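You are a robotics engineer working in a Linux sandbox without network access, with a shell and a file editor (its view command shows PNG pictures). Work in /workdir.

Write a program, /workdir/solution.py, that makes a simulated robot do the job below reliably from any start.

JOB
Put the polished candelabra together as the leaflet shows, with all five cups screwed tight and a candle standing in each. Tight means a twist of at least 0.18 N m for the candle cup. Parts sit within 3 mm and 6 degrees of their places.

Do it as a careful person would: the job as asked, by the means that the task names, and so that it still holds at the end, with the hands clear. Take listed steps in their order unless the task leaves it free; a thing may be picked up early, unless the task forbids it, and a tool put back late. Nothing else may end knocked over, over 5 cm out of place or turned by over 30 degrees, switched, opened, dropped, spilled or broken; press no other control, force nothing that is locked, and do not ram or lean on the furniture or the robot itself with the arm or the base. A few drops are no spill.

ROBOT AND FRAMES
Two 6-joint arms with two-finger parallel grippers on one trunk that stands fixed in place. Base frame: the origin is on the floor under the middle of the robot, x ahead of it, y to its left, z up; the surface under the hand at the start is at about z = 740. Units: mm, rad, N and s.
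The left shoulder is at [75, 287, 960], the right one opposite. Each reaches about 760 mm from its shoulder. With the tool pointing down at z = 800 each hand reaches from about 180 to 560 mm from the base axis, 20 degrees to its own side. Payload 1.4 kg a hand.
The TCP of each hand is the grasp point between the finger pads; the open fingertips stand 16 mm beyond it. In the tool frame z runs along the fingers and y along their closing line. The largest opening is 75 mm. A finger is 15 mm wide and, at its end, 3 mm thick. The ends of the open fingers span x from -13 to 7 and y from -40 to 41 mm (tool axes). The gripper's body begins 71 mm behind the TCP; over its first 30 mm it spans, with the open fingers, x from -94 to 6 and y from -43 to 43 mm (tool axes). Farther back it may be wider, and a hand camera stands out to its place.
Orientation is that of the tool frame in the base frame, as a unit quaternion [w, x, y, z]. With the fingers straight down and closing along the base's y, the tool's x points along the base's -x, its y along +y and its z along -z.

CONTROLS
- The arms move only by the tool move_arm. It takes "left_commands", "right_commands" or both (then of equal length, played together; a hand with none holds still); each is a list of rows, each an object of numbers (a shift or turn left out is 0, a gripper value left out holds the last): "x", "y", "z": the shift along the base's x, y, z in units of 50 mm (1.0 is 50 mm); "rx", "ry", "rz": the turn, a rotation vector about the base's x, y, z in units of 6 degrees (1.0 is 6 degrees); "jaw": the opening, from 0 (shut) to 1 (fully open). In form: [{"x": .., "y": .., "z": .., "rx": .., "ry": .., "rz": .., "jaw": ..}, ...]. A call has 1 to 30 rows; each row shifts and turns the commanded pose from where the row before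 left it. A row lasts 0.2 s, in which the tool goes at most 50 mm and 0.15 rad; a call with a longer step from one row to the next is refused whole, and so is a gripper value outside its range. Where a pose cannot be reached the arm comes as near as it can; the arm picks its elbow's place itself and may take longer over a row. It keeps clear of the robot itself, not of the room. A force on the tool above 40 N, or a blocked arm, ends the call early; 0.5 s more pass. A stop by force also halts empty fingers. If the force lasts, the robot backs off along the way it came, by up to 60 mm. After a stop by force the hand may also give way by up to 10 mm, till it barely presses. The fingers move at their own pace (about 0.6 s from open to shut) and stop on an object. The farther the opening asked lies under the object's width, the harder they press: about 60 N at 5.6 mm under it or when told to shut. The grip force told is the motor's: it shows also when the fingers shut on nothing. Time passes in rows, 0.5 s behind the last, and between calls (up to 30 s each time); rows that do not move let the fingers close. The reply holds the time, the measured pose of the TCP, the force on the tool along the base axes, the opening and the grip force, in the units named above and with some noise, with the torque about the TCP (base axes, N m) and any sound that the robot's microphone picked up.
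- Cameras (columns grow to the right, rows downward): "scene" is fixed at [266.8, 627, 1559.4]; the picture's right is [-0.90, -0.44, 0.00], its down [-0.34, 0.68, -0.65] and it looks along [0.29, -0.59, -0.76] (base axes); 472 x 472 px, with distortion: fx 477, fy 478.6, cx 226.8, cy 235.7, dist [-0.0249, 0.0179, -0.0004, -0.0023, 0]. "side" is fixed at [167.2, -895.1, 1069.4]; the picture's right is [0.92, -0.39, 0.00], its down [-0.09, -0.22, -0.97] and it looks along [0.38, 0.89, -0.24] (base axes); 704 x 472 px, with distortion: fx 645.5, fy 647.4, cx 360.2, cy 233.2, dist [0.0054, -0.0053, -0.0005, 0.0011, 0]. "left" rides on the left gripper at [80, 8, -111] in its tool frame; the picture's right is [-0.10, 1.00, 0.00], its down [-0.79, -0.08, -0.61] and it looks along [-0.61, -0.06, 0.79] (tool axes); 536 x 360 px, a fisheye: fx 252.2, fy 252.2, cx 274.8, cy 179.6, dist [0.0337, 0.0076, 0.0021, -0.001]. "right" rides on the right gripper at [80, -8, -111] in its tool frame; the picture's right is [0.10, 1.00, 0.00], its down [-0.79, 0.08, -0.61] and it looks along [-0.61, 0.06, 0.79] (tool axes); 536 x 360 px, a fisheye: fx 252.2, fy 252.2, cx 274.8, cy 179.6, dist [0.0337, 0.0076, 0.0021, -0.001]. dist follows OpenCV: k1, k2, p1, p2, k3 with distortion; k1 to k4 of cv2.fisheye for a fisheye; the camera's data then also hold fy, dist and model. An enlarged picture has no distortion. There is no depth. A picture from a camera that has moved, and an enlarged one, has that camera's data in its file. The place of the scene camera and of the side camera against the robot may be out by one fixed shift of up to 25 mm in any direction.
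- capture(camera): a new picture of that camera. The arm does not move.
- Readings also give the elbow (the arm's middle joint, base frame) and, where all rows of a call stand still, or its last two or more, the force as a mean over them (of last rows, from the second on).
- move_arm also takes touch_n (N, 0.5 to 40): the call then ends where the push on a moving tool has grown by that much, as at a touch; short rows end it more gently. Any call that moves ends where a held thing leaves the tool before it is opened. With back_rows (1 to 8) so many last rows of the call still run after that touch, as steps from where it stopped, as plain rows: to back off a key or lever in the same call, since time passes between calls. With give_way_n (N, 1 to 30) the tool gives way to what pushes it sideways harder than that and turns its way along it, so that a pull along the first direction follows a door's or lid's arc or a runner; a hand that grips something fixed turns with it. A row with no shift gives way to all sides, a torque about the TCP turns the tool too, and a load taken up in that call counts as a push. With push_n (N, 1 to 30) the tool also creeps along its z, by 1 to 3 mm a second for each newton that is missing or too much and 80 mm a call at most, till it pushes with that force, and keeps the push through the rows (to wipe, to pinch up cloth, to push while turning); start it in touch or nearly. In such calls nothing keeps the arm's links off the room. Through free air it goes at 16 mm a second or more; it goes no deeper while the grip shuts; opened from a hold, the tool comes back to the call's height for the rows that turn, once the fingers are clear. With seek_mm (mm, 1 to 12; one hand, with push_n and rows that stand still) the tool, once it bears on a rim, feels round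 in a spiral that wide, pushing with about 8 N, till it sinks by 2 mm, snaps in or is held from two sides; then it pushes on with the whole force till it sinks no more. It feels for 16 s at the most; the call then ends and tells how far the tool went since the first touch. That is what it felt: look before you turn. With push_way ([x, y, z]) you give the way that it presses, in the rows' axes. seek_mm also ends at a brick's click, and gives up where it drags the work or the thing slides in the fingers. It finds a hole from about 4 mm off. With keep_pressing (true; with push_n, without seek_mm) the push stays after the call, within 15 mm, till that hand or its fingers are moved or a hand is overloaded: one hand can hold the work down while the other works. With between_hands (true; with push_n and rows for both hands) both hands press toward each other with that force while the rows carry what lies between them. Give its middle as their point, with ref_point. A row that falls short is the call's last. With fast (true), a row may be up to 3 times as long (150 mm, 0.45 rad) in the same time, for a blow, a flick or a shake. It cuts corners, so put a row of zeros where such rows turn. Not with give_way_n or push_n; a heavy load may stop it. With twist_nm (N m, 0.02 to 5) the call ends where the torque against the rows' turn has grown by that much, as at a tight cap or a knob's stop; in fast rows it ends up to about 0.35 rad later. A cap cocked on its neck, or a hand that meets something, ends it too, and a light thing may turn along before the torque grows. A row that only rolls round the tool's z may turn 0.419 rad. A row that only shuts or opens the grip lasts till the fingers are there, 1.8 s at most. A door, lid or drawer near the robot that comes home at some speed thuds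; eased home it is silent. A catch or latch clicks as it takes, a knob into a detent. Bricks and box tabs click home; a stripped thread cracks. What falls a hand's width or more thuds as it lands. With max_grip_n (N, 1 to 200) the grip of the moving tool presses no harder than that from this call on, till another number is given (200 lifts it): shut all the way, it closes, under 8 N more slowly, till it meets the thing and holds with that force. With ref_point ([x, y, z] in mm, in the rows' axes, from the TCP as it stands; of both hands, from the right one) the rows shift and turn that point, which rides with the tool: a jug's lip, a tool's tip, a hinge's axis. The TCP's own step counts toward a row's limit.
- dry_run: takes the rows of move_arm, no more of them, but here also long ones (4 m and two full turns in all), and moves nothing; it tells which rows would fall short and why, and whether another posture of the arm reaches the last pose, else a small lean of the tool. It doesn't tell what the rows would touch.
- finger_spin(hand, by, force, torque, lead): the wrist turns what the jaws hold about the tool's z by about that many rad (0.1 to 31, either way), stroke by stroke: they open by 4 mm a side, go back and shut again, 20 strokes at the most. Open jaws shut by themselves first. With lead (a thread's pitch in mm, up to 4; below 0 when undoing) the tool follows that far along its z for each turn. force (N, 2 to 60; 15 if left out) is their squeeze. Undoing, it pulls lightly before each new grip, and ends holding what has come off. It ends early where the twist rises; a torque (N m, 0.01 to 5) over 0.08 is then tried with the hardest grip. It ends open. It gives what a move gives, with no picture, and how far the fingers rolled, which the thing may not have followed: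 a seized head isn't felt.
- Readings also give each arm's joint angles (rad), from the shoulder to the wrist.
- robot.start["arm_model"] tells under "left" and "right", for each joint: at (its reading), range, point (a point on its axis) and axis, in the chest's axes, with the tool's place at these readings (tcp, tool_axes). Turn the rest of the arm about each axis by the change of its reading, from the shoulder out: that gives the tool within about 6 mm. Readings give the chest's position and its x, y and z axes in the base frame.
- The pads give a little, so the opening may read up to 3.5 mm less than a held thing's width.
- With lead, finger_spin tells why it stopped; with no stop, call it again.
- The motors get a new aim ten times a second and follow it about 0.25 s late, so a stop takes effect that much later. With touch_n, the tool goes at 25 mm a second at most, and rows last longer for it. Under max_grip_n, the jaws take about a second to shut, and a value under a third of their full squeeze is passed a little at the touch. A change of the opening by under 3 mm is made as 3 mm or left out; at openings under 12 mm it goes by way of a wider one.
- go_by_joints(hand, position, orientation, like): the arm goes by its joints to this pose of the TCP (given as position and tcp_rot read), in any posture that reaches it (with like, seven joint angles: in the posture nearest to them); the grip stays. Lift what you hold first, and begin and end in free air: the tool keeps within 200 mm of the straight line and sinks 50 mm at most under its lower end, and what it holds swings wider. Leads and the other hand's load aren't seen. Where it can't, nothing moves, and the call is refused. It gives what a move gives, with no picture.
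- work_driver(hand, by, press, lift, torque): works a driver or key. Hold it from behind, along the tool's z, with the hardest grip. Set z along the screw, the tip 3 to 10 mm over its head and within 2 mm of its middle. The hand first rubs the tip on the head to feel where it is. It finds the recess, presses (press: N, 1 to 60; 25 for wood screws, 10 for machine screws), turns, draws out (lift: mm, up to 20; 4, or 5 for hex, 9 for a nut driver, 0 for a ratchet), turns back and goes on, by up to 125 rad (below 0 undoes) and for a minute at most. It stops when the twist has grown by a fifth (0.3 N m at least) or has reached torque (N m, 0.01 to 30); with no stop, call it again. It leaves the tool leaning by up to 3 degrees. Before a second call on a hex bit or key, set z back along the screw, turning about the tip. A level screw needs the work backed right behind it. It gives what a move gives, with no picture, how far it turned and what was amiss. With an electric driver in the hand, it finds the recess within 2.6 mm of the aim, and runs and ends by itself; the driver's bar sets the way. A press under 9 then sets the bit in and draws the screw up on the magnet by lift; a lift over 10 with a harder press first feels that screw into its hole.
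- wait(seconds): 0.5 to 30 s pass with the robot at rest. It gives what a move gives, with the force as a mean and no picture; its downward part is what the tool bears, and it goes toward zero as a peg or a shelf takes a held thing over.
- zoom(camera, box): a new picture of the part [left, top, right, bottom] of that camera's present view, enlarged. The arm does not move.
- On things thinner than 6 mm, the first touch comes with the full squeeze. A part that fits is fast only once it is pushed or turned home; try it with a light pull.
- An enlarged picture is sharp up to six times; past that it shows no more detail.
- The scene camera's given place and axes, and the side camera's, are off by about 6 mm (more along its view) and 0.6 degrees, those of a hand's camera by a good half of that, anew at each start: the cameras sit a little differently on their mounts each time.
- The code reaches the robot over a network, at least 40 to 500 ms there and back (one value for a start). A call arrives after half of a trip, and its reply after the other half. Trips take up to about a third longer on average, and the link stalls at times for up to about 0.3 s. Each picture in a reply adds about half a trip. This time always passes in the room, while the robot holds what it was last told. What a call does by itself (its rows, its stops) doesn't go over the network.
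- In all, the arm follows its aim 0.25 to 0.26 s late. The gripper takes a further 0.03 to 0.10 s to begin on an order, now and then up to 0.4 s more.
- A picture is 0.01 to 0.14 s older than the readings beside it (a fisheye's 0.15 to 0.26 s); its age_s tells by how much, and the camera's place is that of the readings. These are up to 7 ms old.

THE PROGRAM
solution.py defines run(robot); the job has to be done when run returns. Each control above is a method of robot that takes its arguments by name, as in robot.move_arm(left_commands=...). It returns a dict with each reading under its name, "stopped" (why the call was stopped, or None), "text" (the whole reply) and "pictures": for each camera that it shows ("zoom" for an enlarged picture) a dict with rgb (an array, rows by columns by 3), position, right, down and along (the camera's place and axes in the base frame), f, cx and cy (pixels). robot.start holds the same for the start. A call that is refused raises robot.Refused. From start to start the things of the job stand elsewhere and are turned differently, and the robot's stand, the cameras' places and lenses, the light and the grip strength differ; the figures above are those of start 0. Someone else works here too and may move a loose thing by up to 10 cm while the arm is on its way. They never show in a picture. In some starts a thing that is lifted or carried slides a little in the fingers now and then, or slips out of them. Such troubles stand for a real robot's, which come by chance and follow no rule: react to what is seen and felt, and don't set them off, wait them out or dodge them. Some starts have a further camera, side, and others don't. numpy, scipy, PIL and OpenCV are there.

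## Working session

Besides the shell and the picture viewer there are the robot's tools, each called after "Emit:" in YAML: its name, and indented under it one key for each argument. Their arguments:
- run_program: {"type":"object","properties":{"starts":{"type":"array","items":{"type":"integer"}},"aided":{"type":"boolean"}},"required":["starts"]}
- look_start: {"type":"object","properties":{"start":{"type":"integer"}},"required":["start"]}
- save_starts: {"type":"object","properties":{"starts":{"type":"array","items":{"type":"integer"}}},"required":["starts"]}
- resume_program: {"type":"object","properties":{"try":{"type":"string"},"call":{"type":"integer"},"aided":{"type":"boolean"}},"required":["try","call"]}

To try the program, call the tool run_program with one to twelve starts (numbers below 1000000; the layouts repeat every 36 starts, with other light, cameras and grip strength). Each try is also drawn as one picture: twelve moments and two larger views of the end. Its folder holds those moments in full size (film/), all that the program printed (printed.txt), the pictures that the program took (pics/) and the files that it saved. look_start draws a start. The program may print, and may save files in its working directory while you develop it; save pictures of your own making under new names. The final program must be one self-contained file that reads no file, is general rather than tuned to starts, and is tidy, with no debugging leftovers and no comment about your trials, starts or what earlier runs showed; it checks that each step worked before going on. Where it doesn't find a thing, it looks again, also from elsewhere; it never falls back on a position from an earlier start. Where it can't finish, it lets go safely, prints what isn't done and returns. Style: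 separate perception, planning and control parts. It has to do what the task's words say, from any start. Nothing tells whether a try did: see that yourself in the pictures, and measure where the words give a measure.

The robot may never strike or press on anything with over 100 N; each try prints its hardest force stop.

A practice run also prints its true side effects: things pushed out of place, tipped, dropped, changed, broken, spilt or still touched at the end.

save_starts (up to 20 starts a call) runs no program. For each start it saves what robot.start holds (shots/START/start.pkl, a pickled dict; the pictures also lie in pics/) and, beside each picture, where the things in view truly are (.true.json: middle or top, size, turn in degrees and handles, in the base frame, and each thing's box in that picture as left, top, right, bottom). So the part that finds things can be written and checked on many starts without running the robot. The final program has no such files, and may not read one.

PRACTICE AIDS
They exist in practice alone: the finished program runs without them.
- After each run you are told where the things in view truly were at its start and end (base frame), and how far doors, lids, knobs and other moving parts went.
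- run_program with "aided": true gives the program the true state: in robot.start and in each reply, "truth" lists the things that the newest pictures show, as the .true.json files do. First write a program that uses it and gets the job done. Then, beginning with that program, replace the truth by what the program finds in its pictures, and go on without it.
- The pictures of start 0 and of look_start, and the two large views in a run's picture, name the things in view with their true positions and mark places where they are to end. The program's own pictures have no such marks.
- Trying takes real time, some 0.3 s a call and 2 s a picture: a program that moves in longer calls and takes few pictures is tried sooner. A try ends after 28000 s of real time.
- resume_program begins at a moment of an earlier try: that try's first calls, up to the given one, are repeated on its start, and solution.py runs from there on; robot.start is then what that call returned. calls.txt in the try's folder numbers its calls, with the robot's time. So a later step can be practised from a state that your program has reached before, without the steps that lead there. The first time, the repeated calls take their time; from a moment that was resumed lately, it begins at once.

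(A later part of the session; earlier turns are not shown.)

```bash
cd /workdir && ls -la . dev dev/src && cat dev/build.py && cat dev/src/a_geometry.py dev/src/b_shapes.py
```

```text
.:
total 36
drwxr-xr-x  7 agent agent 4096 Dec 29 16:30 .
drwxr-xr-x 22 root  root  4096 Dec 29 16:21 ..
drwxr-xr-x  4 agent agent 4096 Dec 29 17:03 dev
drwxr-xr-x  2 agent agent 4096 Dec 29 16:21 pics
drwxr-xr-x  9 agent agent 4096 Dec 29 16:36 runs
drwxr-xr-x 20 agent agent 4096 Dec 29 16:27 shots
-rw-r--r--  1 agent agent 2098 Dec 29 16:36 solution.py
drwxr-xr-x  3 agent agent 4096 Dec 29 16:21 start0

dev:
total 260
drwxr-xr-x 4 agent agent   4096 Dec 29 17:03 .
drwxr-xr-x 7 agent agent   4096 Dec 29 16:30 ..
drwxr-xr-x 2 agent agent   4096 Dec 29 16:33 __pycache__
-rw-r--r-- 1 agent agent 170249 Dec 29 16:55 ba.pkl
-rw-r--r-- 1 agent agent   5503 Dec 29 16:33 base.py
-rw-r--r-- 1 agent agent    236 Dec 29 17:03 build.py
-rw-r--r-- 1 agent agent  45024 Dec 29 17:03 core.py
-rw-r--r-- 1 agent agent   2472 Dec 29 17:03 harness.py
-rw-r--r-- 1 agent agent   2464 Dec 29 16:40 prof0.py
drwxr-xr-x 2 agent agent   4096 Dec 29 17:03 src
-rw-r--r-- 1 agent agent  10995 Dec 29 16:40 vis.py

dev/src:
total 60
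drwxr-xr-x 2 agent agent  4096 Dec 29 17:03 .
drwxr-xr-x 4 agent agent  4096 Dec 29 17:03 ..
-rw-r--r-- 1 agent agent  3148 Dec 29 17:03 a_geometry.py
-rw-r--r-- 1 agent agent 11541 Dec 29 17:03 b_shapes.py
-rw-r--r-- 1 agent agent 22296 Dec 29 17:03 c_perception.py
-rw-r--r-- 1 agent agent  4261 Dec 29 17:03 d_planning.py
-rw-r--r-- 1 agent agent  3780 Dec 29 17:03 e_control.py
import glob,sys
src=''.join(open(f).read() for f in sorted(glob.glob('/workdir/dev/src/*.py')))
open('/workdir/dev/core.py','w').write(src.rstrip()+'\n')
if 'final' in sys.argv: open('/workdir/solution.py','w').write(src.rstrip()+'\n')
"""Puts the candelabra together: collar, baluster, arm cross, sleeve, pans, cups, candles.

Units are mm, rad, N and s. A pose is a 4 x 4 matrix. The file has five parts: geometry,
shapes, perception, planning and control; run() at its end goes through the leaflet's steps.
"""
import cv2
import numpy as np
from scipy.linalg import block_diag
from scipy.spatial import ConvexHull
from scipy.spatial.transform import Rotation

# ======================================================================================
# Geometry
# ======================================================================================

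UP = np.array([0.0, 0.0, 1.0])
DEG = np.pi / 180


def unit(v):
    v = np.asarray(v, float)
    return v / (np.linalg.norm(v, axis=-1, keepdims=True) + 1e-12)


def skew(v):
    return np.array([[0, -v[2], v[1]], [v[2], 0, -v[0]], [-v[1], v[0], 0]])


def turn(vector):
    """Rotation matrix of a rotation vector."""
    return cv2.Rodrigues(np.array(vector, float))[0]


def turn_vector(R):
    """Rotation vector of a rotation matrix."""
    v = np.array([R[2, 1] - R[1, 2], R[0, 2] - R[2, 0], R[1, 0] - R[0, 1]]) / 2
    sine, cosine = np.linalg.norm(v), (np.trace(R) - 1) / 2
    if cosine < -0.99:
        return Rotation.from_matrix(R).as_rotvec()
    return v * np.arctan2(sine, cosine) / sine if sine > 1e-12 else v


def turn_onto(a, b):
    """The least rotation that takes direction a to direction b."""
    axis = np.cross(a, b)
    if np.linalg.norm(axis) < 1e-9:
        axis = np.cross(a, [0.6, 0.8, 0.0])
    return turn(unit(axis) * angle_between(a, b))


def angle_between(a, b):
    return np.arctan2(np.linalg.norm(np.cross(a, b)), np.dot(a, b))


def pose(R=np.eye(3), at=(0, 0, 0)):
    T = np.eye(4)
    T[:3, :3], T[:3, 3] = R, at
    return T


def inverse(T):
    return pose(T[:3, :3].T, -T[:3, :3].T @ T[:3, 3])


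def to_world(T, points):
    return np.asarray(points, float) @ T[:3, :3].T + T[:3, 3]


def to_local(T, points):
    return (np.asarray(points, float) - T[:3, 3]) @ T[:3, :3]


def shifted(T, by):
    return pose(T[:3, :3], T[:3, 3] + by)


def twisted(T, twist):
    """T shifted by twist[:3] and turned about its own origin by twist[3:]."""
    return pose(turn(twist[3:]) @ T[:3, :3], T[:3, 3] + twist[:3])


def turned_about(T, point, vector):
    R = turn(vector)
    return pose(R @ T[:3, :3], point + R @ (T[:3, 3] - point))


def twist_between(A, B):
    return np.r_[B[:3, 3] - A[:3, 3], turn_vector(B[:3, :3] @ A[:3, :3].T)]


def lever(offset):
    """Maps a twist about one point to the twist about a point that lies offset from it."""
    M = np.eye(6)
    M[:3, 3:] = -skew(offset)
    return M


def heading(v):
    return np.arctan2(v[1], v[0])


def flat(angle):
    """The level unit vector with this heading."""
    return np.array([np.cos(angle), np.sin(angle), 0.0])


def wrap(angle, period=2 * np.pi):
    return (angle + period / 2) % period - period / 2


def tool_axes(yaw, pitch):
    """Fingers down, leaning away from the hand's camera by pitch, then turned about z by yaw."""
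    return turn(yaw * UP) @ turn([0, -pitch, 0]) @ np.diag([-1.0, 1.0, -1.0])


# ======================================================================================
# Shapes: each solid gives its outline, what it hides, and points on its surface
# ======================================================================================

class Lathe:
    """A turned solid. The profile (r, z) runs out along the bottom, up, and in over the top."""

    def __init__(self, profile, at=(0, 0, 0), creases=()):
        self.corner = np.array(profile, float)
        self.at = np.array(at, float)
        self.creases = creases
        self.side = np.roll(self.corner, -1, 0) - self.corner
        self.length = np.linalg.norm(self.side, axis=1)
        self.normal = np.c_[self.side[:, 1], -self.side[:, 0]] / self.length[:, None]
        before = np.roll(self.normal, 1, 0)
        self.convex = before[:, 0] * self.normal[:, 1] > before[:, 1] * self.normal[:, 0]
        rings = []
        for corner, side, length in zip(self.corner, self.side, self.length):
            for r, z in corner + np.arange(0, 1, 5 / length)[:, None] * side:
                a = np.linspace(0, 2 * np.pi, int(r * 1.3) + 3, endpoint=False)
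                rings.append(np.c_[r * np.cos(a), r * np.sin(a), np.full(len(a), z)])
        self.cloud = np.vstack(rings) + self.at

    def outline(self, eye, step):
        eye = eye - self.at
        far, facing = np.hypot(eye[0], eye[1]) + 1e-9, heading(eye)
        points, tangents = [], []
        for k, (r, z) in enumerate(self.corner):
            if r > 0:
                count = max(10, int(2 * np.pi * r / step))
                a = (np.arange(count) + 0.5) * 2 * np.pi / count
                below, above = (self.normal[[k - 1, k], :1] * (far * np.cos(a) - r)
                                + self.normal[[k - 1, k], 1:] * (eye[2] - z) > 0)
                rim = (below != above) & self.convex[k]
                a = a[rim | (below & above & (k in self.creases))] + facing
                points.append(np.c_[r * np.cos(a), r * np.sin(a), np.full(len(a), z)])
                tangents.append(np.c_[-np.sin(a), np.cos(a), 0 * a])
            out, up = self.normal[k]
            cosine = (r - up * (eye[2] - z) / out) / far if out > 0.05 else 1
            count = int(round(self.length[k] / step))
            if abs(cosine) < 1 and count:
                share = (np.arange(count)[:, None] + 0.5) / count
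                for a in (facing + np.arccos(cosine), facing - np.arccos(cosine)):
                    line = self.side[k, 0] * flat(a) + self.side[k, 1] * UP
                    points.append(r * flat(a) + z * UP + share * line)
                    tangents.append(np.tile(unit(line), (count, 1)))
        return np.vstack(points) + self.at, np.vstack(tangents)

    def hides(self, points, ray, far):
        """Whether each ray crosses one of the profile's cones on its way to the eye."""
        p = points - self.at
        out, up = self.normal.T
        level = (self.corner * self.normal).sum(1) - 0.05
        u, w = level - up * p[:, 2:], -up * ray[:, 2:]
        a = out ** 2 * (ray[:, :2] ** 2).sum(1)[:, None] - w * w + 1e-12
        b = out ** 2 * (p[:, :2] * ray[:, :2]).sum(1)[:, None] - u * w
        c = out ** 2 * (p[:, :2] ** 2).sum(1)[:, None] - u * u
        root = np.sqrt(np.maximum(b * b - a * c, 0)) * (np.abs(out) > 1e-6)
        crossed = np.zeros(a.shape, bool)
        for t in ((root - b) / a, (-root - b) / a):
            r = np.hypot(p[:, :1] + t * ray[:, :1], p[:, 1:2] + t * ray[:, 1:2])
            z = p[:, 2:] + t * ray[:, 2:]
            share = ((r - self.corner[:, 0]) * self.side[:, 0]
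                     + (z - self.corner[:, 1]) * self.side[:, 1]) / self.length ** 2
            crossed |= ((t > 0.4) & (t < far[:, None]) & (share >= 0) & (share <= 1)
                        & (np.abs(out * r + up * z - level) < 1e-3))
        return crossed.any(1)


class Tube:
    """A round bar along a path; with no radius, a bare edge."""

    def __init__(self, path, radius):
        self.path, self.radius = np.array(path, float), radius
        self.axis, along = self.walk(3.0)
        side = unit(np.cross(along, [0.3, 0.5, 0.8]))
        self.cloud = np.vstack([self.axis + radius * sign * way for sign in (1, -1)
                                for way in (side, np.cross(along, side))])

    def walk(self, step):
        points, tangents = [], []
        for a, b in zip(self.path, self.path[1:]):
            count = max(1, int(round(np.linalg.norm(b - a) / step)))
            points.append(a + (np.arange(count)[:, None] + 0.5) / count * (b - a))
            tangents.append(np.tile(unit(b - a), (count, 1)))
        return np.vstack(points), np.vstack(tangents)

    def outline(self, eye, step):
        if not self.radius:
            return self.walk(step)
        points, tangents = self.walk(2 * step)
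        side = unit(np.cross(tangents, points - eye)) * self.radius
        return np.vstack([points + side, points - side]), np.vstack([tangents, tangents])

    def hides(self, points, ray, far):
        gap = self.axis - points[:, None]
        t = (gap * ray[:, None]).sum(2)
        return ((t > 0) & ((gap ** 2).sum(2) - t * t < (0.93 * self.radius) ** 2)).any(1)


class Block:
    """The convex hull of some corners. It has no outline of its own."""

    def __init__(self, corners):
        self.cloud = np.array(corners, float)
        self.planes = np.unique(ConvexHull(self.cloud).equations.round(6), axis=0)

    def outline(self, eye, step):
        return np.zeros((0, 3)), np.zeros((0, 3))

    def distance(self, points):
        return (points @ self.planes[:, :3].T + self.planes[:, 3]).max(1)

    def hides(self, points, ray, far):
        height = points @ self.planes[:, :3].T + self.planes[:, 3] - 0.8
        rate = ray @ self.planes[:, :3].T + 1e-12
        t = -height / rate
        enter = np.where(rate < 0, t, -np.inf).max(1)
        leave = np.where(rate > 0, t, np.inf).min(1)
        return np.maximum(enter, 0) < np.minimum(leave, far)


class Shape:
    """Solids that make up one rigid thing."""

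    def __init__(self, *solids):
        self.solids = solids
        self.cloud = np.vstack([s.cloud for s in solids])
        self.centre, self.radius = self.ball(self.cloud)
        self.balls = [self.ball(s.cloud) for s in solids]

    @staticmethod
    def ball(cloud):
        centre = (cloud.min(0) + cloud.max(0)) / 2
        return centre, np.linalg.norm(cloud - centre, axis=1).max() + 2

    def outline(self, eye, step):
        parts = [s.outline(eye, step) for s in self.solids]
        return np.vstack([p for p, _ in parts]), np.vstack([t for _, t in parts])

    def hides(self, points, eye):
        far = np.linalg.norm(eye - points, axis=1)
        ray = (eye - points) / far[:, None]
        hidden = np.zeros(len(points), bool)
        for solid, (centre, radius) in zip(self.solids, self.balls):
            gap = centre - points
            near = ((gap ** 2).sum(1) - (gap * ray).sum(1) ** 2 < radius ** 2) & ~hidden
            if near.any():
                hidden[near] = solid.hides(points[near], ray[near], far[near])
        return hidden


def box(xs, ys, zs):
    return [(x, y, z) for x in xs for y in ys for z in zs]


TABLE = 740.0
ROD_TOP = 153.0
ARM_RADIUS, ARM_SEAT, ARM_STUD_TOP = 85.0, 36.0, 49.5
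HUB_BOTTOM, HUB_TOP = 19.0, 41.0
PAN_FLOOR, CUP_FLOOR, CUP_RIM = 3.0, 14.0, 36.0
TRAY_TOP, TRAY_HALF = 10.0, (165.0, 110.0)
TRAY_COLUMNS = (-130.0, -65.0, 0.0, 65.0, 130.0)
TRAY_ROWS = {"cup": (-75.0, TRAY_TOP), "pan": (0.0, TRAY_TOP + 8), "candle": (75.0, TRAY_TOP)}


def cross_shape():
    solids = [Lathe([(4.3, 19), (14.4, 19), (14.4, 38.5), (13, 40.7), (4.3, 40.7)], creases=(3, 4))]
    bar = [(15, 24.5), (24.7, 24.5), (29.7, 22.5), (45, 6.6), (69.4, 6.3), (81.3, 12.6),
           (84.9, 18.7), (85, 30)]
    seat = [(0, 31.3), (9.7, 31.3), (9.7, 36), (2.8, 36), (2.8, 48), (1.85, 49.5), (0, 49.5)]
    for way in map(flat, np.arange(4) * np.pi / 2):
        solids.append(Lathe(seat, ARM_RADIUS * way, creases=(2,)))
        solids.append(Tube([r * way + z * UP for r, z in bar], 4.0))
    return Shape(*solids)


def tray_shape():
    x, y = TRAY_HALF
    solids = [Tube([(-x, -y, TRAY_TOP), (x, -y, TRAY_TOP), (x, y, TRAY_TOP), (-x, y, TRAY_TOP),
                    (-x, -y, TRAY_TOP)], 0)]
    for column in TRAY_COLUMNS:
        solids.append(Lathe([(11.75, 0), (15.9, 0), (15.9, 14), (11.75, 14)],
                            (column, 75, TRAY_TOP), creases=(2, 3)))
        solids.append(Lathe([(0, 0), (9, 0), (9, 8), (2.9, 8), (2.9, 13), (1.9, 14.2), (0, 14.2)],
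                            (column, 0, TRAY_TOP)))
    return Shape(*solids)


SHAPES = {
    "foot": Shape(Lathe([(0, 0), (55.7, 0), (55.7, 4.8), (50, 8.1), (35, 13.6), (22.2, 18.2),
                         (18.8, 22.1), (3.95, 22.1), (3.95, 138.6), (2.9, 138.6), (2.9, 151.7),
                         (1.85, 153.1), (0, 153.1)], creases=(2, 6))),
    "collar": Shape(Lathe([(4.4, 0), (17.95, 0), (17.95, 8.8), (16.75, 10.7), (12.9, 14.1),
                           (12.5, 20), (4.4, 20)], creases=(0, 1, 5, 6))),
    "baluster": Shape(Lathe([(4.4, 0), (12, 0), (17, 4.5), (20, 11), (20.5, 15.5), (19, 22),
                             (15.5, 28.5), (11, 35.5), (10, 38), (13, 40), (13, 42), (4.4, 42)],
                            creases=(0, 1, 10, 11))),
    "sleeve": Shape(Lathe([(4.4, 0), (12, 0), (12, 3), (10, 5), (10, 29), (12, 31), (12, 34),
                           (4.4, 34)], creases=(0, 1, 6, 7))),
    "cross": cross_shape(),
    "pan": Shape(Lathe([(3.45, 0), (8.6, 0), (24.47, 5), (24.47, 9), (22.37, 9), (22.37, 5.5),
                        (9, 3), (3.45, 3)], creases=(0, 3, 4, 5, 7))),
    "cup": Shape(Lathe([(3, 0), (10.4, 0), (10.4, 2.9), (8.7, 5.6), (9.2, 8.8), (13.45, 13),
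                        (13.45, 32), (15, 34), (15, 36), (12.23, 36), (11.6, 32.4), (11.6, 14),
                        (0, 14), (0, 10), (3, 10)], creases=(0, 1, 8, 9))),
    "candle": Shape(Lathe([(0, 0), (10.55, 0), (10.55, 76.2), (8.9, 81.1), (3.1, 86), (0, 86)])),
    "tray": tray_shape(),
}

# The gripper, in the tool frame. A finger's sections are (z, least x, thickness).
FULL_OPEN = 75.0
FINGER_SECTIONS = [(16, -5.5, 3), (-12, -31, 7.5), (-38, -62, 19), (-47, -97, 22), (-62, -97, 23)]
FINGER_EDGES = [[(7, 0.9, 15.8), (7, 2.6, 8), (7, 4.3, -2.1), (7, 6.3, -13.6), (7, 12.2, -28.3),
                 (7, 18.1, -42.3)],
                [(5, 0, 16), (-5.2, 0, 15.9), (-10.6, 0, 11), (-21.5, 0, -2.5), (-33.7, 0.9, -15.8),
                 (-41.8, 1.3, -25.2)]]
OPEN_FINGERS = Shape(*[Tube((np.array(edge) + [0, FULL_OPEN / 2, 0]) * [1, side, 1], 0)
                       for edge in FINGER_EDGES for side in (1, -1)])
FINGER_BLOCKS = {side: [Block([(x, side * y, z) for z, back, thick in pair
                               for x in (7, back) for y in (0, thick)])
                        for pair in zip(FINGER_SECTIONS, FINGER_SECTIONS[1:])]
                 for side in (1, -1)}
PALM_BLOCKS = [Block(box((-95, 6), (-46, 46), (-62, -86))),
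               Block([(-44 + 36 * np.cos(a), 36 * np.sin(a), z)
                      for a in np.arange(8) * np.pi / 4 for z in (-86, -270)])]
CAMERA_BLOCKS = [Block(box((-10, 75), (-11, 11), (-119, -129))),
                 Block([(x, y, z) for y in (-22, 22)
                        for x, z in ((71, -121), (91, -104), (108, -125), (87, -142))])]
FINGER_SHAPES = {side: Shape(*blocks) for side, blocks in FINGER_BLOCKS.items()}
PALM_SHAPE, CAMERA_SHAPE = Shape(*PALM_BLOCKS), Shape(*CAMERA_BLOCKS)
```

```bash
cd /workdir && cat dev/src/c_perception.py
```

```text
# ======================================================================================
# Perception: cameras, edges, and one joint estimate of where everything is
# ======================================================================================

class View:
    """One picture and its lens. Its pose is set from the estimate, not from the readings."""

    def __init__(self, picture):
        self.rgb = picture["rgb"]
        self.size = np.array(self.rgb.shape[1::-1])
        self.focal = np.array([picture["f"], picture.get("fy", picture["f"])], float)
        self.middle = np.array([picture["cx"], picture["cy"]], float)
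        self.model, self.dist = picture.get("model"), picture.get("dist")
        axes = np.array([picture["right"], picture["down"], picture["along"]]).T
        self.pose = pose(Rotation.from_matrix(axes).as_matrix(), picture["position"])
        self.cache = {}

    def project(self, points):
        local = to_local(self.pose, np.atleast_2d(points))
        k = self.dist
        if self.model == "fisheye":
            r = np.hypot(local[:, 0], local[:, 1]) + 1e-9
            a = np.arctan2(r, local[:, 2])
            xy = local[:, :2] * (a * np.polyval([k[3], k[2], k[1], k[0], 1], a * a) / r)[:, None]
        else:
            xy = local[:, :2] / np.maximum(local[:, 2:], 1.0)
            if self.model:
                x, y = xy.T
                r2 = x * x + y * y
                xy = (xy * np.polyval([k[4], k[1], k[0], 1], r2)[:, None]
                      + np.c_[2 * k[2] * x * y + k[3] * (r2 + 2 * x * x),
                              2 * k[3] * x * y + k[2] * (r2 + 2 * y * y)])
        return xy * self.focal + self.middle

    def shows(self, pixels, border=3):
        return ((pixels >= border) & (pixels < self.size - 1 - border)).all(1)

    def scale_at(self, point):
        """Pixels per mm."""
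        return self.focal[0] / np.linalg.norm(point - self.pose[:3, 3])

    def motion(self, points):
        """Pixels per mm of shift along each base axis: points x 2 x 3."""
        here = self.project(points)
        return np.stack([(self.project(points + 0.05 * e) - here) / 0.05 for e in np.eye(3)], 2)

    def tones(self, blur, shrink=1):
        """The picture with its highlights compressed."""
        if (blur, shrink) not in self.cache:
            image = np.sqrt(self.rgb.astype(np.float32) + 8)
            if shrink > 1:
                image = cv2.resize(image, None, fx=1 / shrink, fy=1 / shrink,
                                   interpolation=cv2.INTER_AREA)
            self.cache[blur, shrink] = cv2.GaussianBlur(image, (0, 0), blur)
        return self.cache[blur, shrink]

    def edges_along(self, pixels, normals, reach):
        """The clearest edges on each normal: their offsets in pixels, and strengths from 0 to 1."""
        blur = 1.0 if reach < 12 else 1.5
        step = blur / 2
        offsets = np.arange(-reach - 2 * step, reach + 2.1 * step, step)
        lines = []
        for aside in (-1.5, 0, 1.5):
            start = pixels + aside * blur * normals[:, ::-1] * [-1, 1]
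            at = (start[:, None] + offsets[:, None] * normals[:, None]).astype(np.float32)
            lines.append(cv2.remap(self.tones(blur), at[..., 0], at[..., 1], cv2.INTER_CUBIC,
                                   borderMode=cv2.BORDER_REPLICATE))
        mean = sum(lines) / 3
        slope = np.linalg.norm(mean[:, 2:] - mean[:, :-2], axis=2)
        askew = np.linalg.norm(lines[2] - lines[0], axis=2)[:, 2:-2] / 3
        before, here, after = slope[:, :-2], slope[:, 1:-1], slope[:, 2:]
        peak = (here > before) & (here >= after)
        where = offsets[2:-2] + np.where(peak, step / 2 * (before - after)
                                         / np.minimum(before - 2 * here + after, -1e-9), 0)
        strength = saturate(here - 1.5 * askew) * peak
        best = np.argsort(-strength, axis=1)[:, :max(3, int(reach / 4))]
        return np.take_along_axis(where, best, 1), np.take_along_axis(strength, best, 1)

    def edge_maps(self, shrink):
        """For eight directions, how much each pixel stands out as an edge of that direction."""
        if shrink not in self.cache:
            image = self.tones(0.8, shrink)
            gx, gy = cv2.Sobel(image, -1, 1, 0) / 8, cv2.Sobel(image, -1, 0, 1) / 8
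            sizes = [np.linalg.norm(gx * c + gy * s, axis=2).astype(np.float32)
                     for c, s, _ in map(flat, np.arange(8) * np.pi / 8)]
            maps = [saturate(sizes[k] - 1.5 * sizes[k - 4]) for k in range(8)]
            self.cache[shrink] = np.array([m - 0.7 * cv2.GaussianBlur(m, (0, 0), 5) for m in maps])
        return self.cache[shrink]

    def best_shifts(self, pixels, normals, reach, shrink):
        """The few shifts in the picture that lay an outline best on its edges."""
        r = int(np.ceil(reach / shrink))
        maps = np.pad(self.edge_maps(shrink), ((0, 0), (r + 1, r + 1), (r + 1, r + 1)))
        cells = np.round((pixels + 0.5) / shrink + 0.5).astype(int)
        ways = np.round(np.arctan2(normals[:, 1], normals[:, 0]) * 8 / np.pi).astype(int) % 8
        score = np.zeros((2 * r + 1, 2 * r + 1), np.float32)
        for (x, y), way in zip(cells, ways):
            score += maps[way, y:y + 2 * r + 1, x:x + 2 * r + 1]
        peaks = np.argwhere((score >= cv2.dilate(score, np.ones((5, 5))))
                            & (score >= score.max() - 0.25 * abs(score.max())))
        peaks = peaks[np.argsort(-score[tuple(peaks.T)])[:3]]
        return (peaks[:, ::-1] - r) * shrink


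def saturate(slope):
    squared = np.maximum(slope, 0) ** 2
    return squared / (squared + 0.04)


class Belief:
    """The covariance of the errors of all frames (an extended Kalman filter)."""

    def __init__(self):
        self.cov = np.zeros((0, 0))
        self.frames = []

    def add(self, frame, sigma):
        index = np.arange(len(sigma)) + len(self.cov)
        self.cov = block_diag(self.cov, np.diag(np.square(sigma)))
        self.frames.append(frame)
        return index

    def fade(self, index, keep, sigma):
        """Keep a share of these errors and add new ones of size sigma."""
        self.cov[index] *= keep
        self.cov[:, index] *= keep
        self.cov[index, index] += np.square(sigma)

    def correct(self, errors):
        for frame in self.frames:
            frame.nudge(errors[frame.index])


def sigmas(across, along, tilt, yaw=0.0):
    return np.array([across, across, along, tilt, tilt, yaw])


class Frame:
    """An uncertain pose, given in its parent's frame (None: the room)."""

    def __init__(self, belief, parent, local, sigma):
        self.belief, self.parent, self.local = belief, parent, local
        self.index = belief.add(self, sigma)

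    def world(self):
        return self.parent.world() @ self.local if self.parent else self.local

    def at(self):
        return self.world()[:3, 3]

    def axis(self):
        return self.world()[:3, 2]

    def jacobian(self, point):
        """How all errors shift and turn this frame, as a twist about a point."""
        if self.parent:
            J, axes = self.parent.jacobian(point), self.parent.world()[:3, :3]
        else:
            J, axes = np.zeros((6, len(self.belief.cov))), np.eye(3)
        J[:, self.index] += lever(point - self.at()) @ block_diag(axes, axes)
        return J

    def nudge(self, errors):
        self.local = twisted(self.local, errors)

    def attach(self, parent, local, sigma):
        self.parent, self.local = parent, local
        self.belief.fade(self.index, 0.0, sigma)

    def loosen(self, sigma):
        self.belief.fade(self.index, 1.0, sigma)


class Thing(Frame):
    def __init__(self, belief, kind, parent, local, sigma, shape=None):
        super().__init__(belief, parent, local, sigma)
        self.kind, self.shape = kind, shape or SHAPES[kind]

    def cloud(self):
        return to_world(self.world(), self.shape.cloud)

    def centre(self):
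        return to_world(self.world(), self.shape.centre)


class ToolFrame:
    """Where a hand truly is: its reading, plus joint offsets, sag, and the arm's footing.

    What those leave unexplained is a last, small twist that fades as the hand travels.
    """

    SIGMA = np.array([0.012, 0.012, 0.012, 0.05, 0.035, 0.04, 10, 7, 5, 0.012, 0.012,
                      0.008, 0.008, 0.01])
    REST = np.array([0.45, 0.45, 0.35, 0.0018, 0.0018, 0.0018])

    def __init__(self, belief, chain, read, joints):
        self.belief, self.chain, self.parent = belief, chain, None
        self.errors = np.zeros(len(self.SIGMA) + 6)
        self.index = belief.add(self, np.r_[self.SIGMA, self.REST])
        self.read, self.joints, self.true = read, joints, None

    def update(self, read, joints):
        step = twist_between(self.read, read)
        keep = np.exp(-(np.linalg.norm(step[:3]) + 150 * np.linalg.norm(step[3:])) / 200)
        self.errors[-6:] *= keep
        self.belief.fade(self.index[-6:], keep, self.REST * np.sqrt(1 - keep ** 2))
        self.read, self.joints, self.true = read, joints, None

    def sag_arms(self, joints):
        T, points, axes = self.chain.links(joints)
        outward = np.cross(axes[1], UP)
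        return np.array([(points[4] - points[1]) @ outward / 300,
                         (points[4] - points[2]) @ outward / 300,
                         (T[:3, 3] - points[3]) @ outward / 100])

    def true_of(self, read, joints):
        e = self.errors
        bent = joints + e[:6] + np.r_[0, e[11:14] * self.sag_arms(joints), 0, 0]
        T = self.chain.links(bent)[0] @ inverse(self.chain.links(joints)[0]) @ read
        T = shifted(turned_about(T, self.chain.root, np.r_[e[9:11], 0]), e[6:9])
        return twisted(T, e[-6:])

    def read_for(self, true, joints=None):
        """The reading, and the joints, at which the hand truly has this pose."""
        read = twisted(true, twist_between(self.world(), self.read))
        joints = self.joints if joints is None else joints
        for _ in range(3):
            joints = self.chain.solve(read, joints)[0]
            read = twisted(read, twist_between(self.true_of(read, joints), true))
        return read, joints

    def world(self):
        if self.true is None:
            self.true = self.true_of(self.read, self.joints)
        return self.true

    def at(self):
        return self.world()[:3, 3]

    def jacobian(self, point):
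        by_joints = self.chain.jacobian(self.joints + self.errors[:6])[1]
        by_footing = lever(self.at() - self.chain.root)[:, :5]
        own = np.c_[by_joints, by_footing, by_joints[:, 1:4] * self.sag_arms(self.joints),
                    np.eye(6)]
        J = np.zeros((6, len(self.belief.cov)))
        J[:, self.index] = lever(point - self.at()) @ own
        return J

    def nudge(self, errors):
        self.errors += errors
        self.true = None


class Fit:
    """Lays the outlines of some things on the edges of one picture.

    The unknowns y are independent and of unit variance; spread @ y gives each thing's twist
    against the camera.
    """

    def __init__(self, belief, camera, view, things, screens):
        self.view, self.things, self.screens = view, things, screens
        view.pose = camera.world()
        self.poses = [thing.world() for thing in things]
        self.random = np.random.default_rng(0)
        relative = np.vstack([t.jacobian(t.at()) - camera.jacobian(t.at()) for t in things])
        cov = relative @ belief.cov @ relative.T + block_diag(*map(self.shape_error, things))
        size = np.tile([1, 1, 1, 50, 50, 50], len(things))
        values, vectors = np.linalg.eigh(cov * size * size[:, None])
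        vectors, values = vectors[:, values > 1e-4], values[values > 1e-4]
        self.spread = vectors * np.sqrt(values) / size[:, None]
        self.gain = belief.cov @ relative.T @ (vectors / np.sqrt(values) * size[:, None])
        self.y, self.cov = np.zeros(len(values)), np.eye(len(values))
        self.scores, self.counts = np.zeros(len(things)), np.zeros(len(things))
        self.score = 0.0

    def shape_error(self, thing):
        """What slightly wrong sizes and blurred edges may do to a thing's apparent pose."""
        line = thing.centre() - self.view.pose[:3, 3]
        pixel = 1 / self.view.scale_at(thing.centre())
        depth = (0.03 + 0.15 * pixel) / thing.shape.radius
        return block_diag(np.eye(3) * (0.03 + 0.1 * pixel) ** 2 + np.outer(line, line) * depth ** 2,
                          np.eye(3) * (1.5 * depth) ** 2)

    def moved(self, y):
        return [twisted(T, t) for T, t in zip(self.poses, (self.spread @ y).reshape(-1, 6))]

    def outlines(self, y):
        """Visible outline points: pixels, normals, pixels per unknown, and the thing of each."""
        view, eye = self.view, self.view.pose[:3, 3]
        placed = [(thing.shape, T) for thing, T in zip(self.things, self.moved(y))]
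        points, tangents, owners = [], [], []
        for k, (shape, T) in enumerate(placed):
            step = max(0.6, 4 / view.scale_at(to_world(T, shape.centre)))
            p, t = shape.outline(to_local(T, eye), step)
            points.append(to_world(T, p))
            tangents.append(t @ T[:3, :3].T)
            owners.append(np.full(len(p), k))
        points, tangents, owners = np.vstack(points), np.vstack(tangents), np.concatenate(owners)
        seen = np.flatnonzero(view.shows(view.project(points)))
        for shape, T in placed + self.screens:
            if len(seen):
                seen = seen[~shape.hides(to_local(T, points[seen]), to_local(T, eye))]
        seen = seen[::len(seen) // 1200 + 1]
        points, tangents, owners = points[seen], tangents[seen], owners[seen]
        motion = view.motion(points)
        normals = unit(np.einsum("nij,nj->ni", motion, tangents))[:, ::-1] * [1, -1]
        arms = points - np.array([T[:3, 3] for _, T in placed])[owners]
        motion = np.concatenate([motion, np.cross(arms[:, None], motion)], 2)
        motion = motion @ self.spread.reshape(len(placed), 6, -1)[owners]
        return view.project(points), normals, motion, owners

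    def first_guesses(self):
        """Where the whole outline may lie; searched in the picture if that is very unsure."""
        pixels, normals, motion, _ = self.outlines(self.y)
        if len(pixels) < 15:
            return []
        whole = motion.mean(0)
        reach = 3 * np.linalg.norm(whole, 2)
        if reach < 12:
            return [(self.y, self.cov)]
        size = np.linalg.det(np.cov(pixels.T)) ** 0.25
        shrink = int(np.clip(round(min(reach / 12, size / 14)), 1, 5))
        gain = whole.T @ np.linalg.inv(whole @ whole.T + np.eye(2) * (1.5 * shrink) ** 2)
        return [(gain @ shift, self.cov - gain @ whole)
                for shift in self.view.best_shifts(pixels, normals, min(reach, 250), shrink)]

    def refine(self, y, doubt):
        """One round: find the edges near the outline, then the unknowns that most agree with."""
        pixels, normals, motion, owners = self.outlines(y)
        if len(pixels) < 15:
            return None
        J = np.einsum("ni,nij->nj", normals, motion)
        reach = np.clip(2.5 * np.percentile(np.sqrt(((J @ doubt) * J).sum(1)), 85), 4, 30)
        offsets, strengths = self.view.edges_along(pixels, normals, reach)
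        fine = max(0.7, reach / 14)
        coarse = max(fine, reach / 5)
        weight = min(0.2, 50 / len(J))

        def agreement(steps, width):
            return strengths * np.exp(-0.5 * ((offsets - (steps @ J.T)[..., None]) / width) ** 2)

        draws = self.random.normal(size=(500, len(y))) * self.random.uniform(0.3, 1.2, (500, 1))
        draws = draws @ np.linalg.cholesky(doubt + 1e-10 * np.eye(len(y))).T
        grid = np.arange(-reach - 4 * coarse, reach + 4 * coarse, coarse / 2)
        table = (strengths[:, None]
                 * np.exp(-0.5 * ((grid[:, None] - offsets[:, None]) / coarse) ** 2)).max(2)
        cells = np.clip(np.round((draws @ J.T - grid[0]) / (coarse / 2)), 0, len(grid) - 1)
        rank = np.argsort(-table[np.arange(len(J)), cells.astype(int)].sum(1))
        steps = np.vstack([np.zeros(len(y)), draws[rank[:9]]])
        for width in np.r_[np.geomspace(coarse, fine, 6), fine, fine]:
            shares = agreement(steps, width)
            shares *= weight / width ** 2 / (shares.sum(2, keepdims=True) + 0.15)
            info = J.T @ (shares.sum(2)[..., None] * J) + np.eye(len(y))
            steps = np.linalg.solve(info, ((shares * offsets).sum(2) @ J - y)[..., None])[..., 0]
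        hits = agreement(steps, 1.3 * fine).max(2)
        k = np.argmax(3 * weight * hits.sum(1) - 0.5 * ((y + steps) ** 2).sum(1))
        return y + steps[k], np.linalg.inv(info[k]), hits[k], owners

    def solve(self, guesses=None):
        for y, doubt in self.first_guesses() if guesses is None else guesses:
            for widen in (25, 9, 4):
                result = self.refine(y, doubt)
                if result is None:
                    break
                y, cov, hits, owners = result
                doubt = np.linalg.inv(np.linalg.inv(cov) / widen + np.eye(len(y)))
            if result is not None and hits.mean() > self.score:
                self.y, self.cov, self.score = y, cov, hits.mean()
                self.counts = np.bincount(owners, minlength=len(self.things))
                self.scores = (np.bincount(owners, hits, len(self.things))
                               / np.maximum(self.counts, 1))
        return self

    def largest_shift(self):
        return np.abs((self.spread @ self.y).reshape(-1, 6) * [1, 1, 1, 100, 100, 100]).max()

    def commit(self, belief):
        belief.correct(self.gain @ self.y)
        belief.cov -= self.gain @ (np.eye(len(self.y)) - self.cov) @ self.gain.T
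        belief.cov = (belief.cov + belief.cov.T) / 2


class Camera(Frame):
    def __init__(self, belief, name, picture, tool=None):
        self.name, self.lens = name, View(picture)
        if tool:
            local, sigma = inverse(tool.read) @ self.lens.pose, [3.5] * 3 + [0.007] * 3
        else:
            local, sigma = self.lens.pose, [14] * 3 + [0.012] * 3
        super().__init__(belief, tool, local, sigma)

    def box_around(self, points, margin):
        """The square of this camera's picture that holds the points, or None if it misses them."""
        self.lens.pose = self.world()
        pixels = self.lens.project(points)
        pixels = pixels[self.lens.shows(pixels)]
        if len(pixels) < 0.3 * len(points):
            return None
        middle = (pixels.min(0) + pixels.max(0)) / 2
        half = np.ptp(pixels, axis=0).max() / 2 + margin * self.lens.scale_at(points.mean(0))
        half = np.clip(half, 42, self.lens.size.min() / 2 - 1)
        middle = np.clip(middle, half, self.lens.size - half)
        return [int(v) for v in np.r_[middle - half, middle + half]]


class Scene:
    """What is known of the room, and the means to look at it."""

    GOOD = 0.38

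    def __init__(self, link, belief, hands):
        self.link, self.belief, self.hands = link, belief, hands
        self.cameras = {name: Camera(belief, name, picture,
                                     hands[name].frame if name in hands else None)
                        for name, picture in link.start["pictures"].items()}
        self.fixed = [camera for name, camera in self.cameras.items() if name not in hands]
        self.things = []

    def add(self, kind, parent, local, sigma):
        self.things.append(Thing(self.belief, kind, parent, local, sigma))
        return self.things[-1]

    def family(self, root):
        """A thing and all that rests on it."""
        return [root] + [t for child in self.things if child.parent is root
                         for t in self.family(child)]

    def screens(self, camera, but):
        """All that may stand between a camera and what it looks at."""
        screens = [(t.shape, t.world()) for t in self.things if t not in but]
        for name, hand in self.hands.items():
            if hand.fingers not in but:
                screens += hand.shapes(with_camera=name != camera.name)
        return screens

    def picture(self, camera, points=None, margin=5.0):
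        """A new picture: enlarged round the points if there are any. None if they are not in view."""
        if points is None:
            return View(self.link.call("capture", camera=camera.name)["pictures"][camera.name])
        region = camera.box_around(points, margin)
        if region is None:
            return None
        return View(self.link.call("zoom", camera=camera.name, box=region)["pictures"]["zoom"])

    def fit(self, camera, view, things):
        return Fit(self.belief, camera, view, things, self.screens(camera, things))

    def accept(self, camera, fit):
        """Take a fit into the estimate. After a big change it is done again from there."""
        if fit.largest_shift() > 4:
            self.belief.correct(fit.gain @ fit.y)
            fit = self.fit(camera, fit.view, fit.things)
            near = np.minimum(1, 1.5 / np.linalg.norm(
                fit.spread * np.tile([1, 1, 1, 50, 50, 50], len(fit.things))[:, None], axis=0))
            fit.solve([(fit.y, np.diag(near ** 2))])
        fit.commit(self.belief)
        return fit

    def observe(self, camera, view, things):
        """Fit things to a picture and learn from it. Gives the fit, or None if they aren't there."""
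        if view is None:
            return None
        fit = self.fit(camera, view, things).solve()
        return self.accept(camera, fit) if fit.score > self.GOOD else None

    def doubt(self, a, b, point):
        """Covariance of the twist of one frame against another, about a point."""
        J = a.jacobian(point) - b.jacobian(point)
        return J @ self.belief.cov @ J.T

    def look(self, camera, things, points=None):
        """Zoom in on things, or on some points of them, and fit them."""
        if points is None:
            points = np.vstack([thing.cloud() for thing in things])
        margin = 3 + 2.5 * max(np.sqrt(np.linalg.eigvalsh(
            self.doubt(thing, camera, points.mean(0))[:3, :3])[-1]) for thing in things[:3])
        return self.observe(camera, self.picture(camera, points, margin), things)
```

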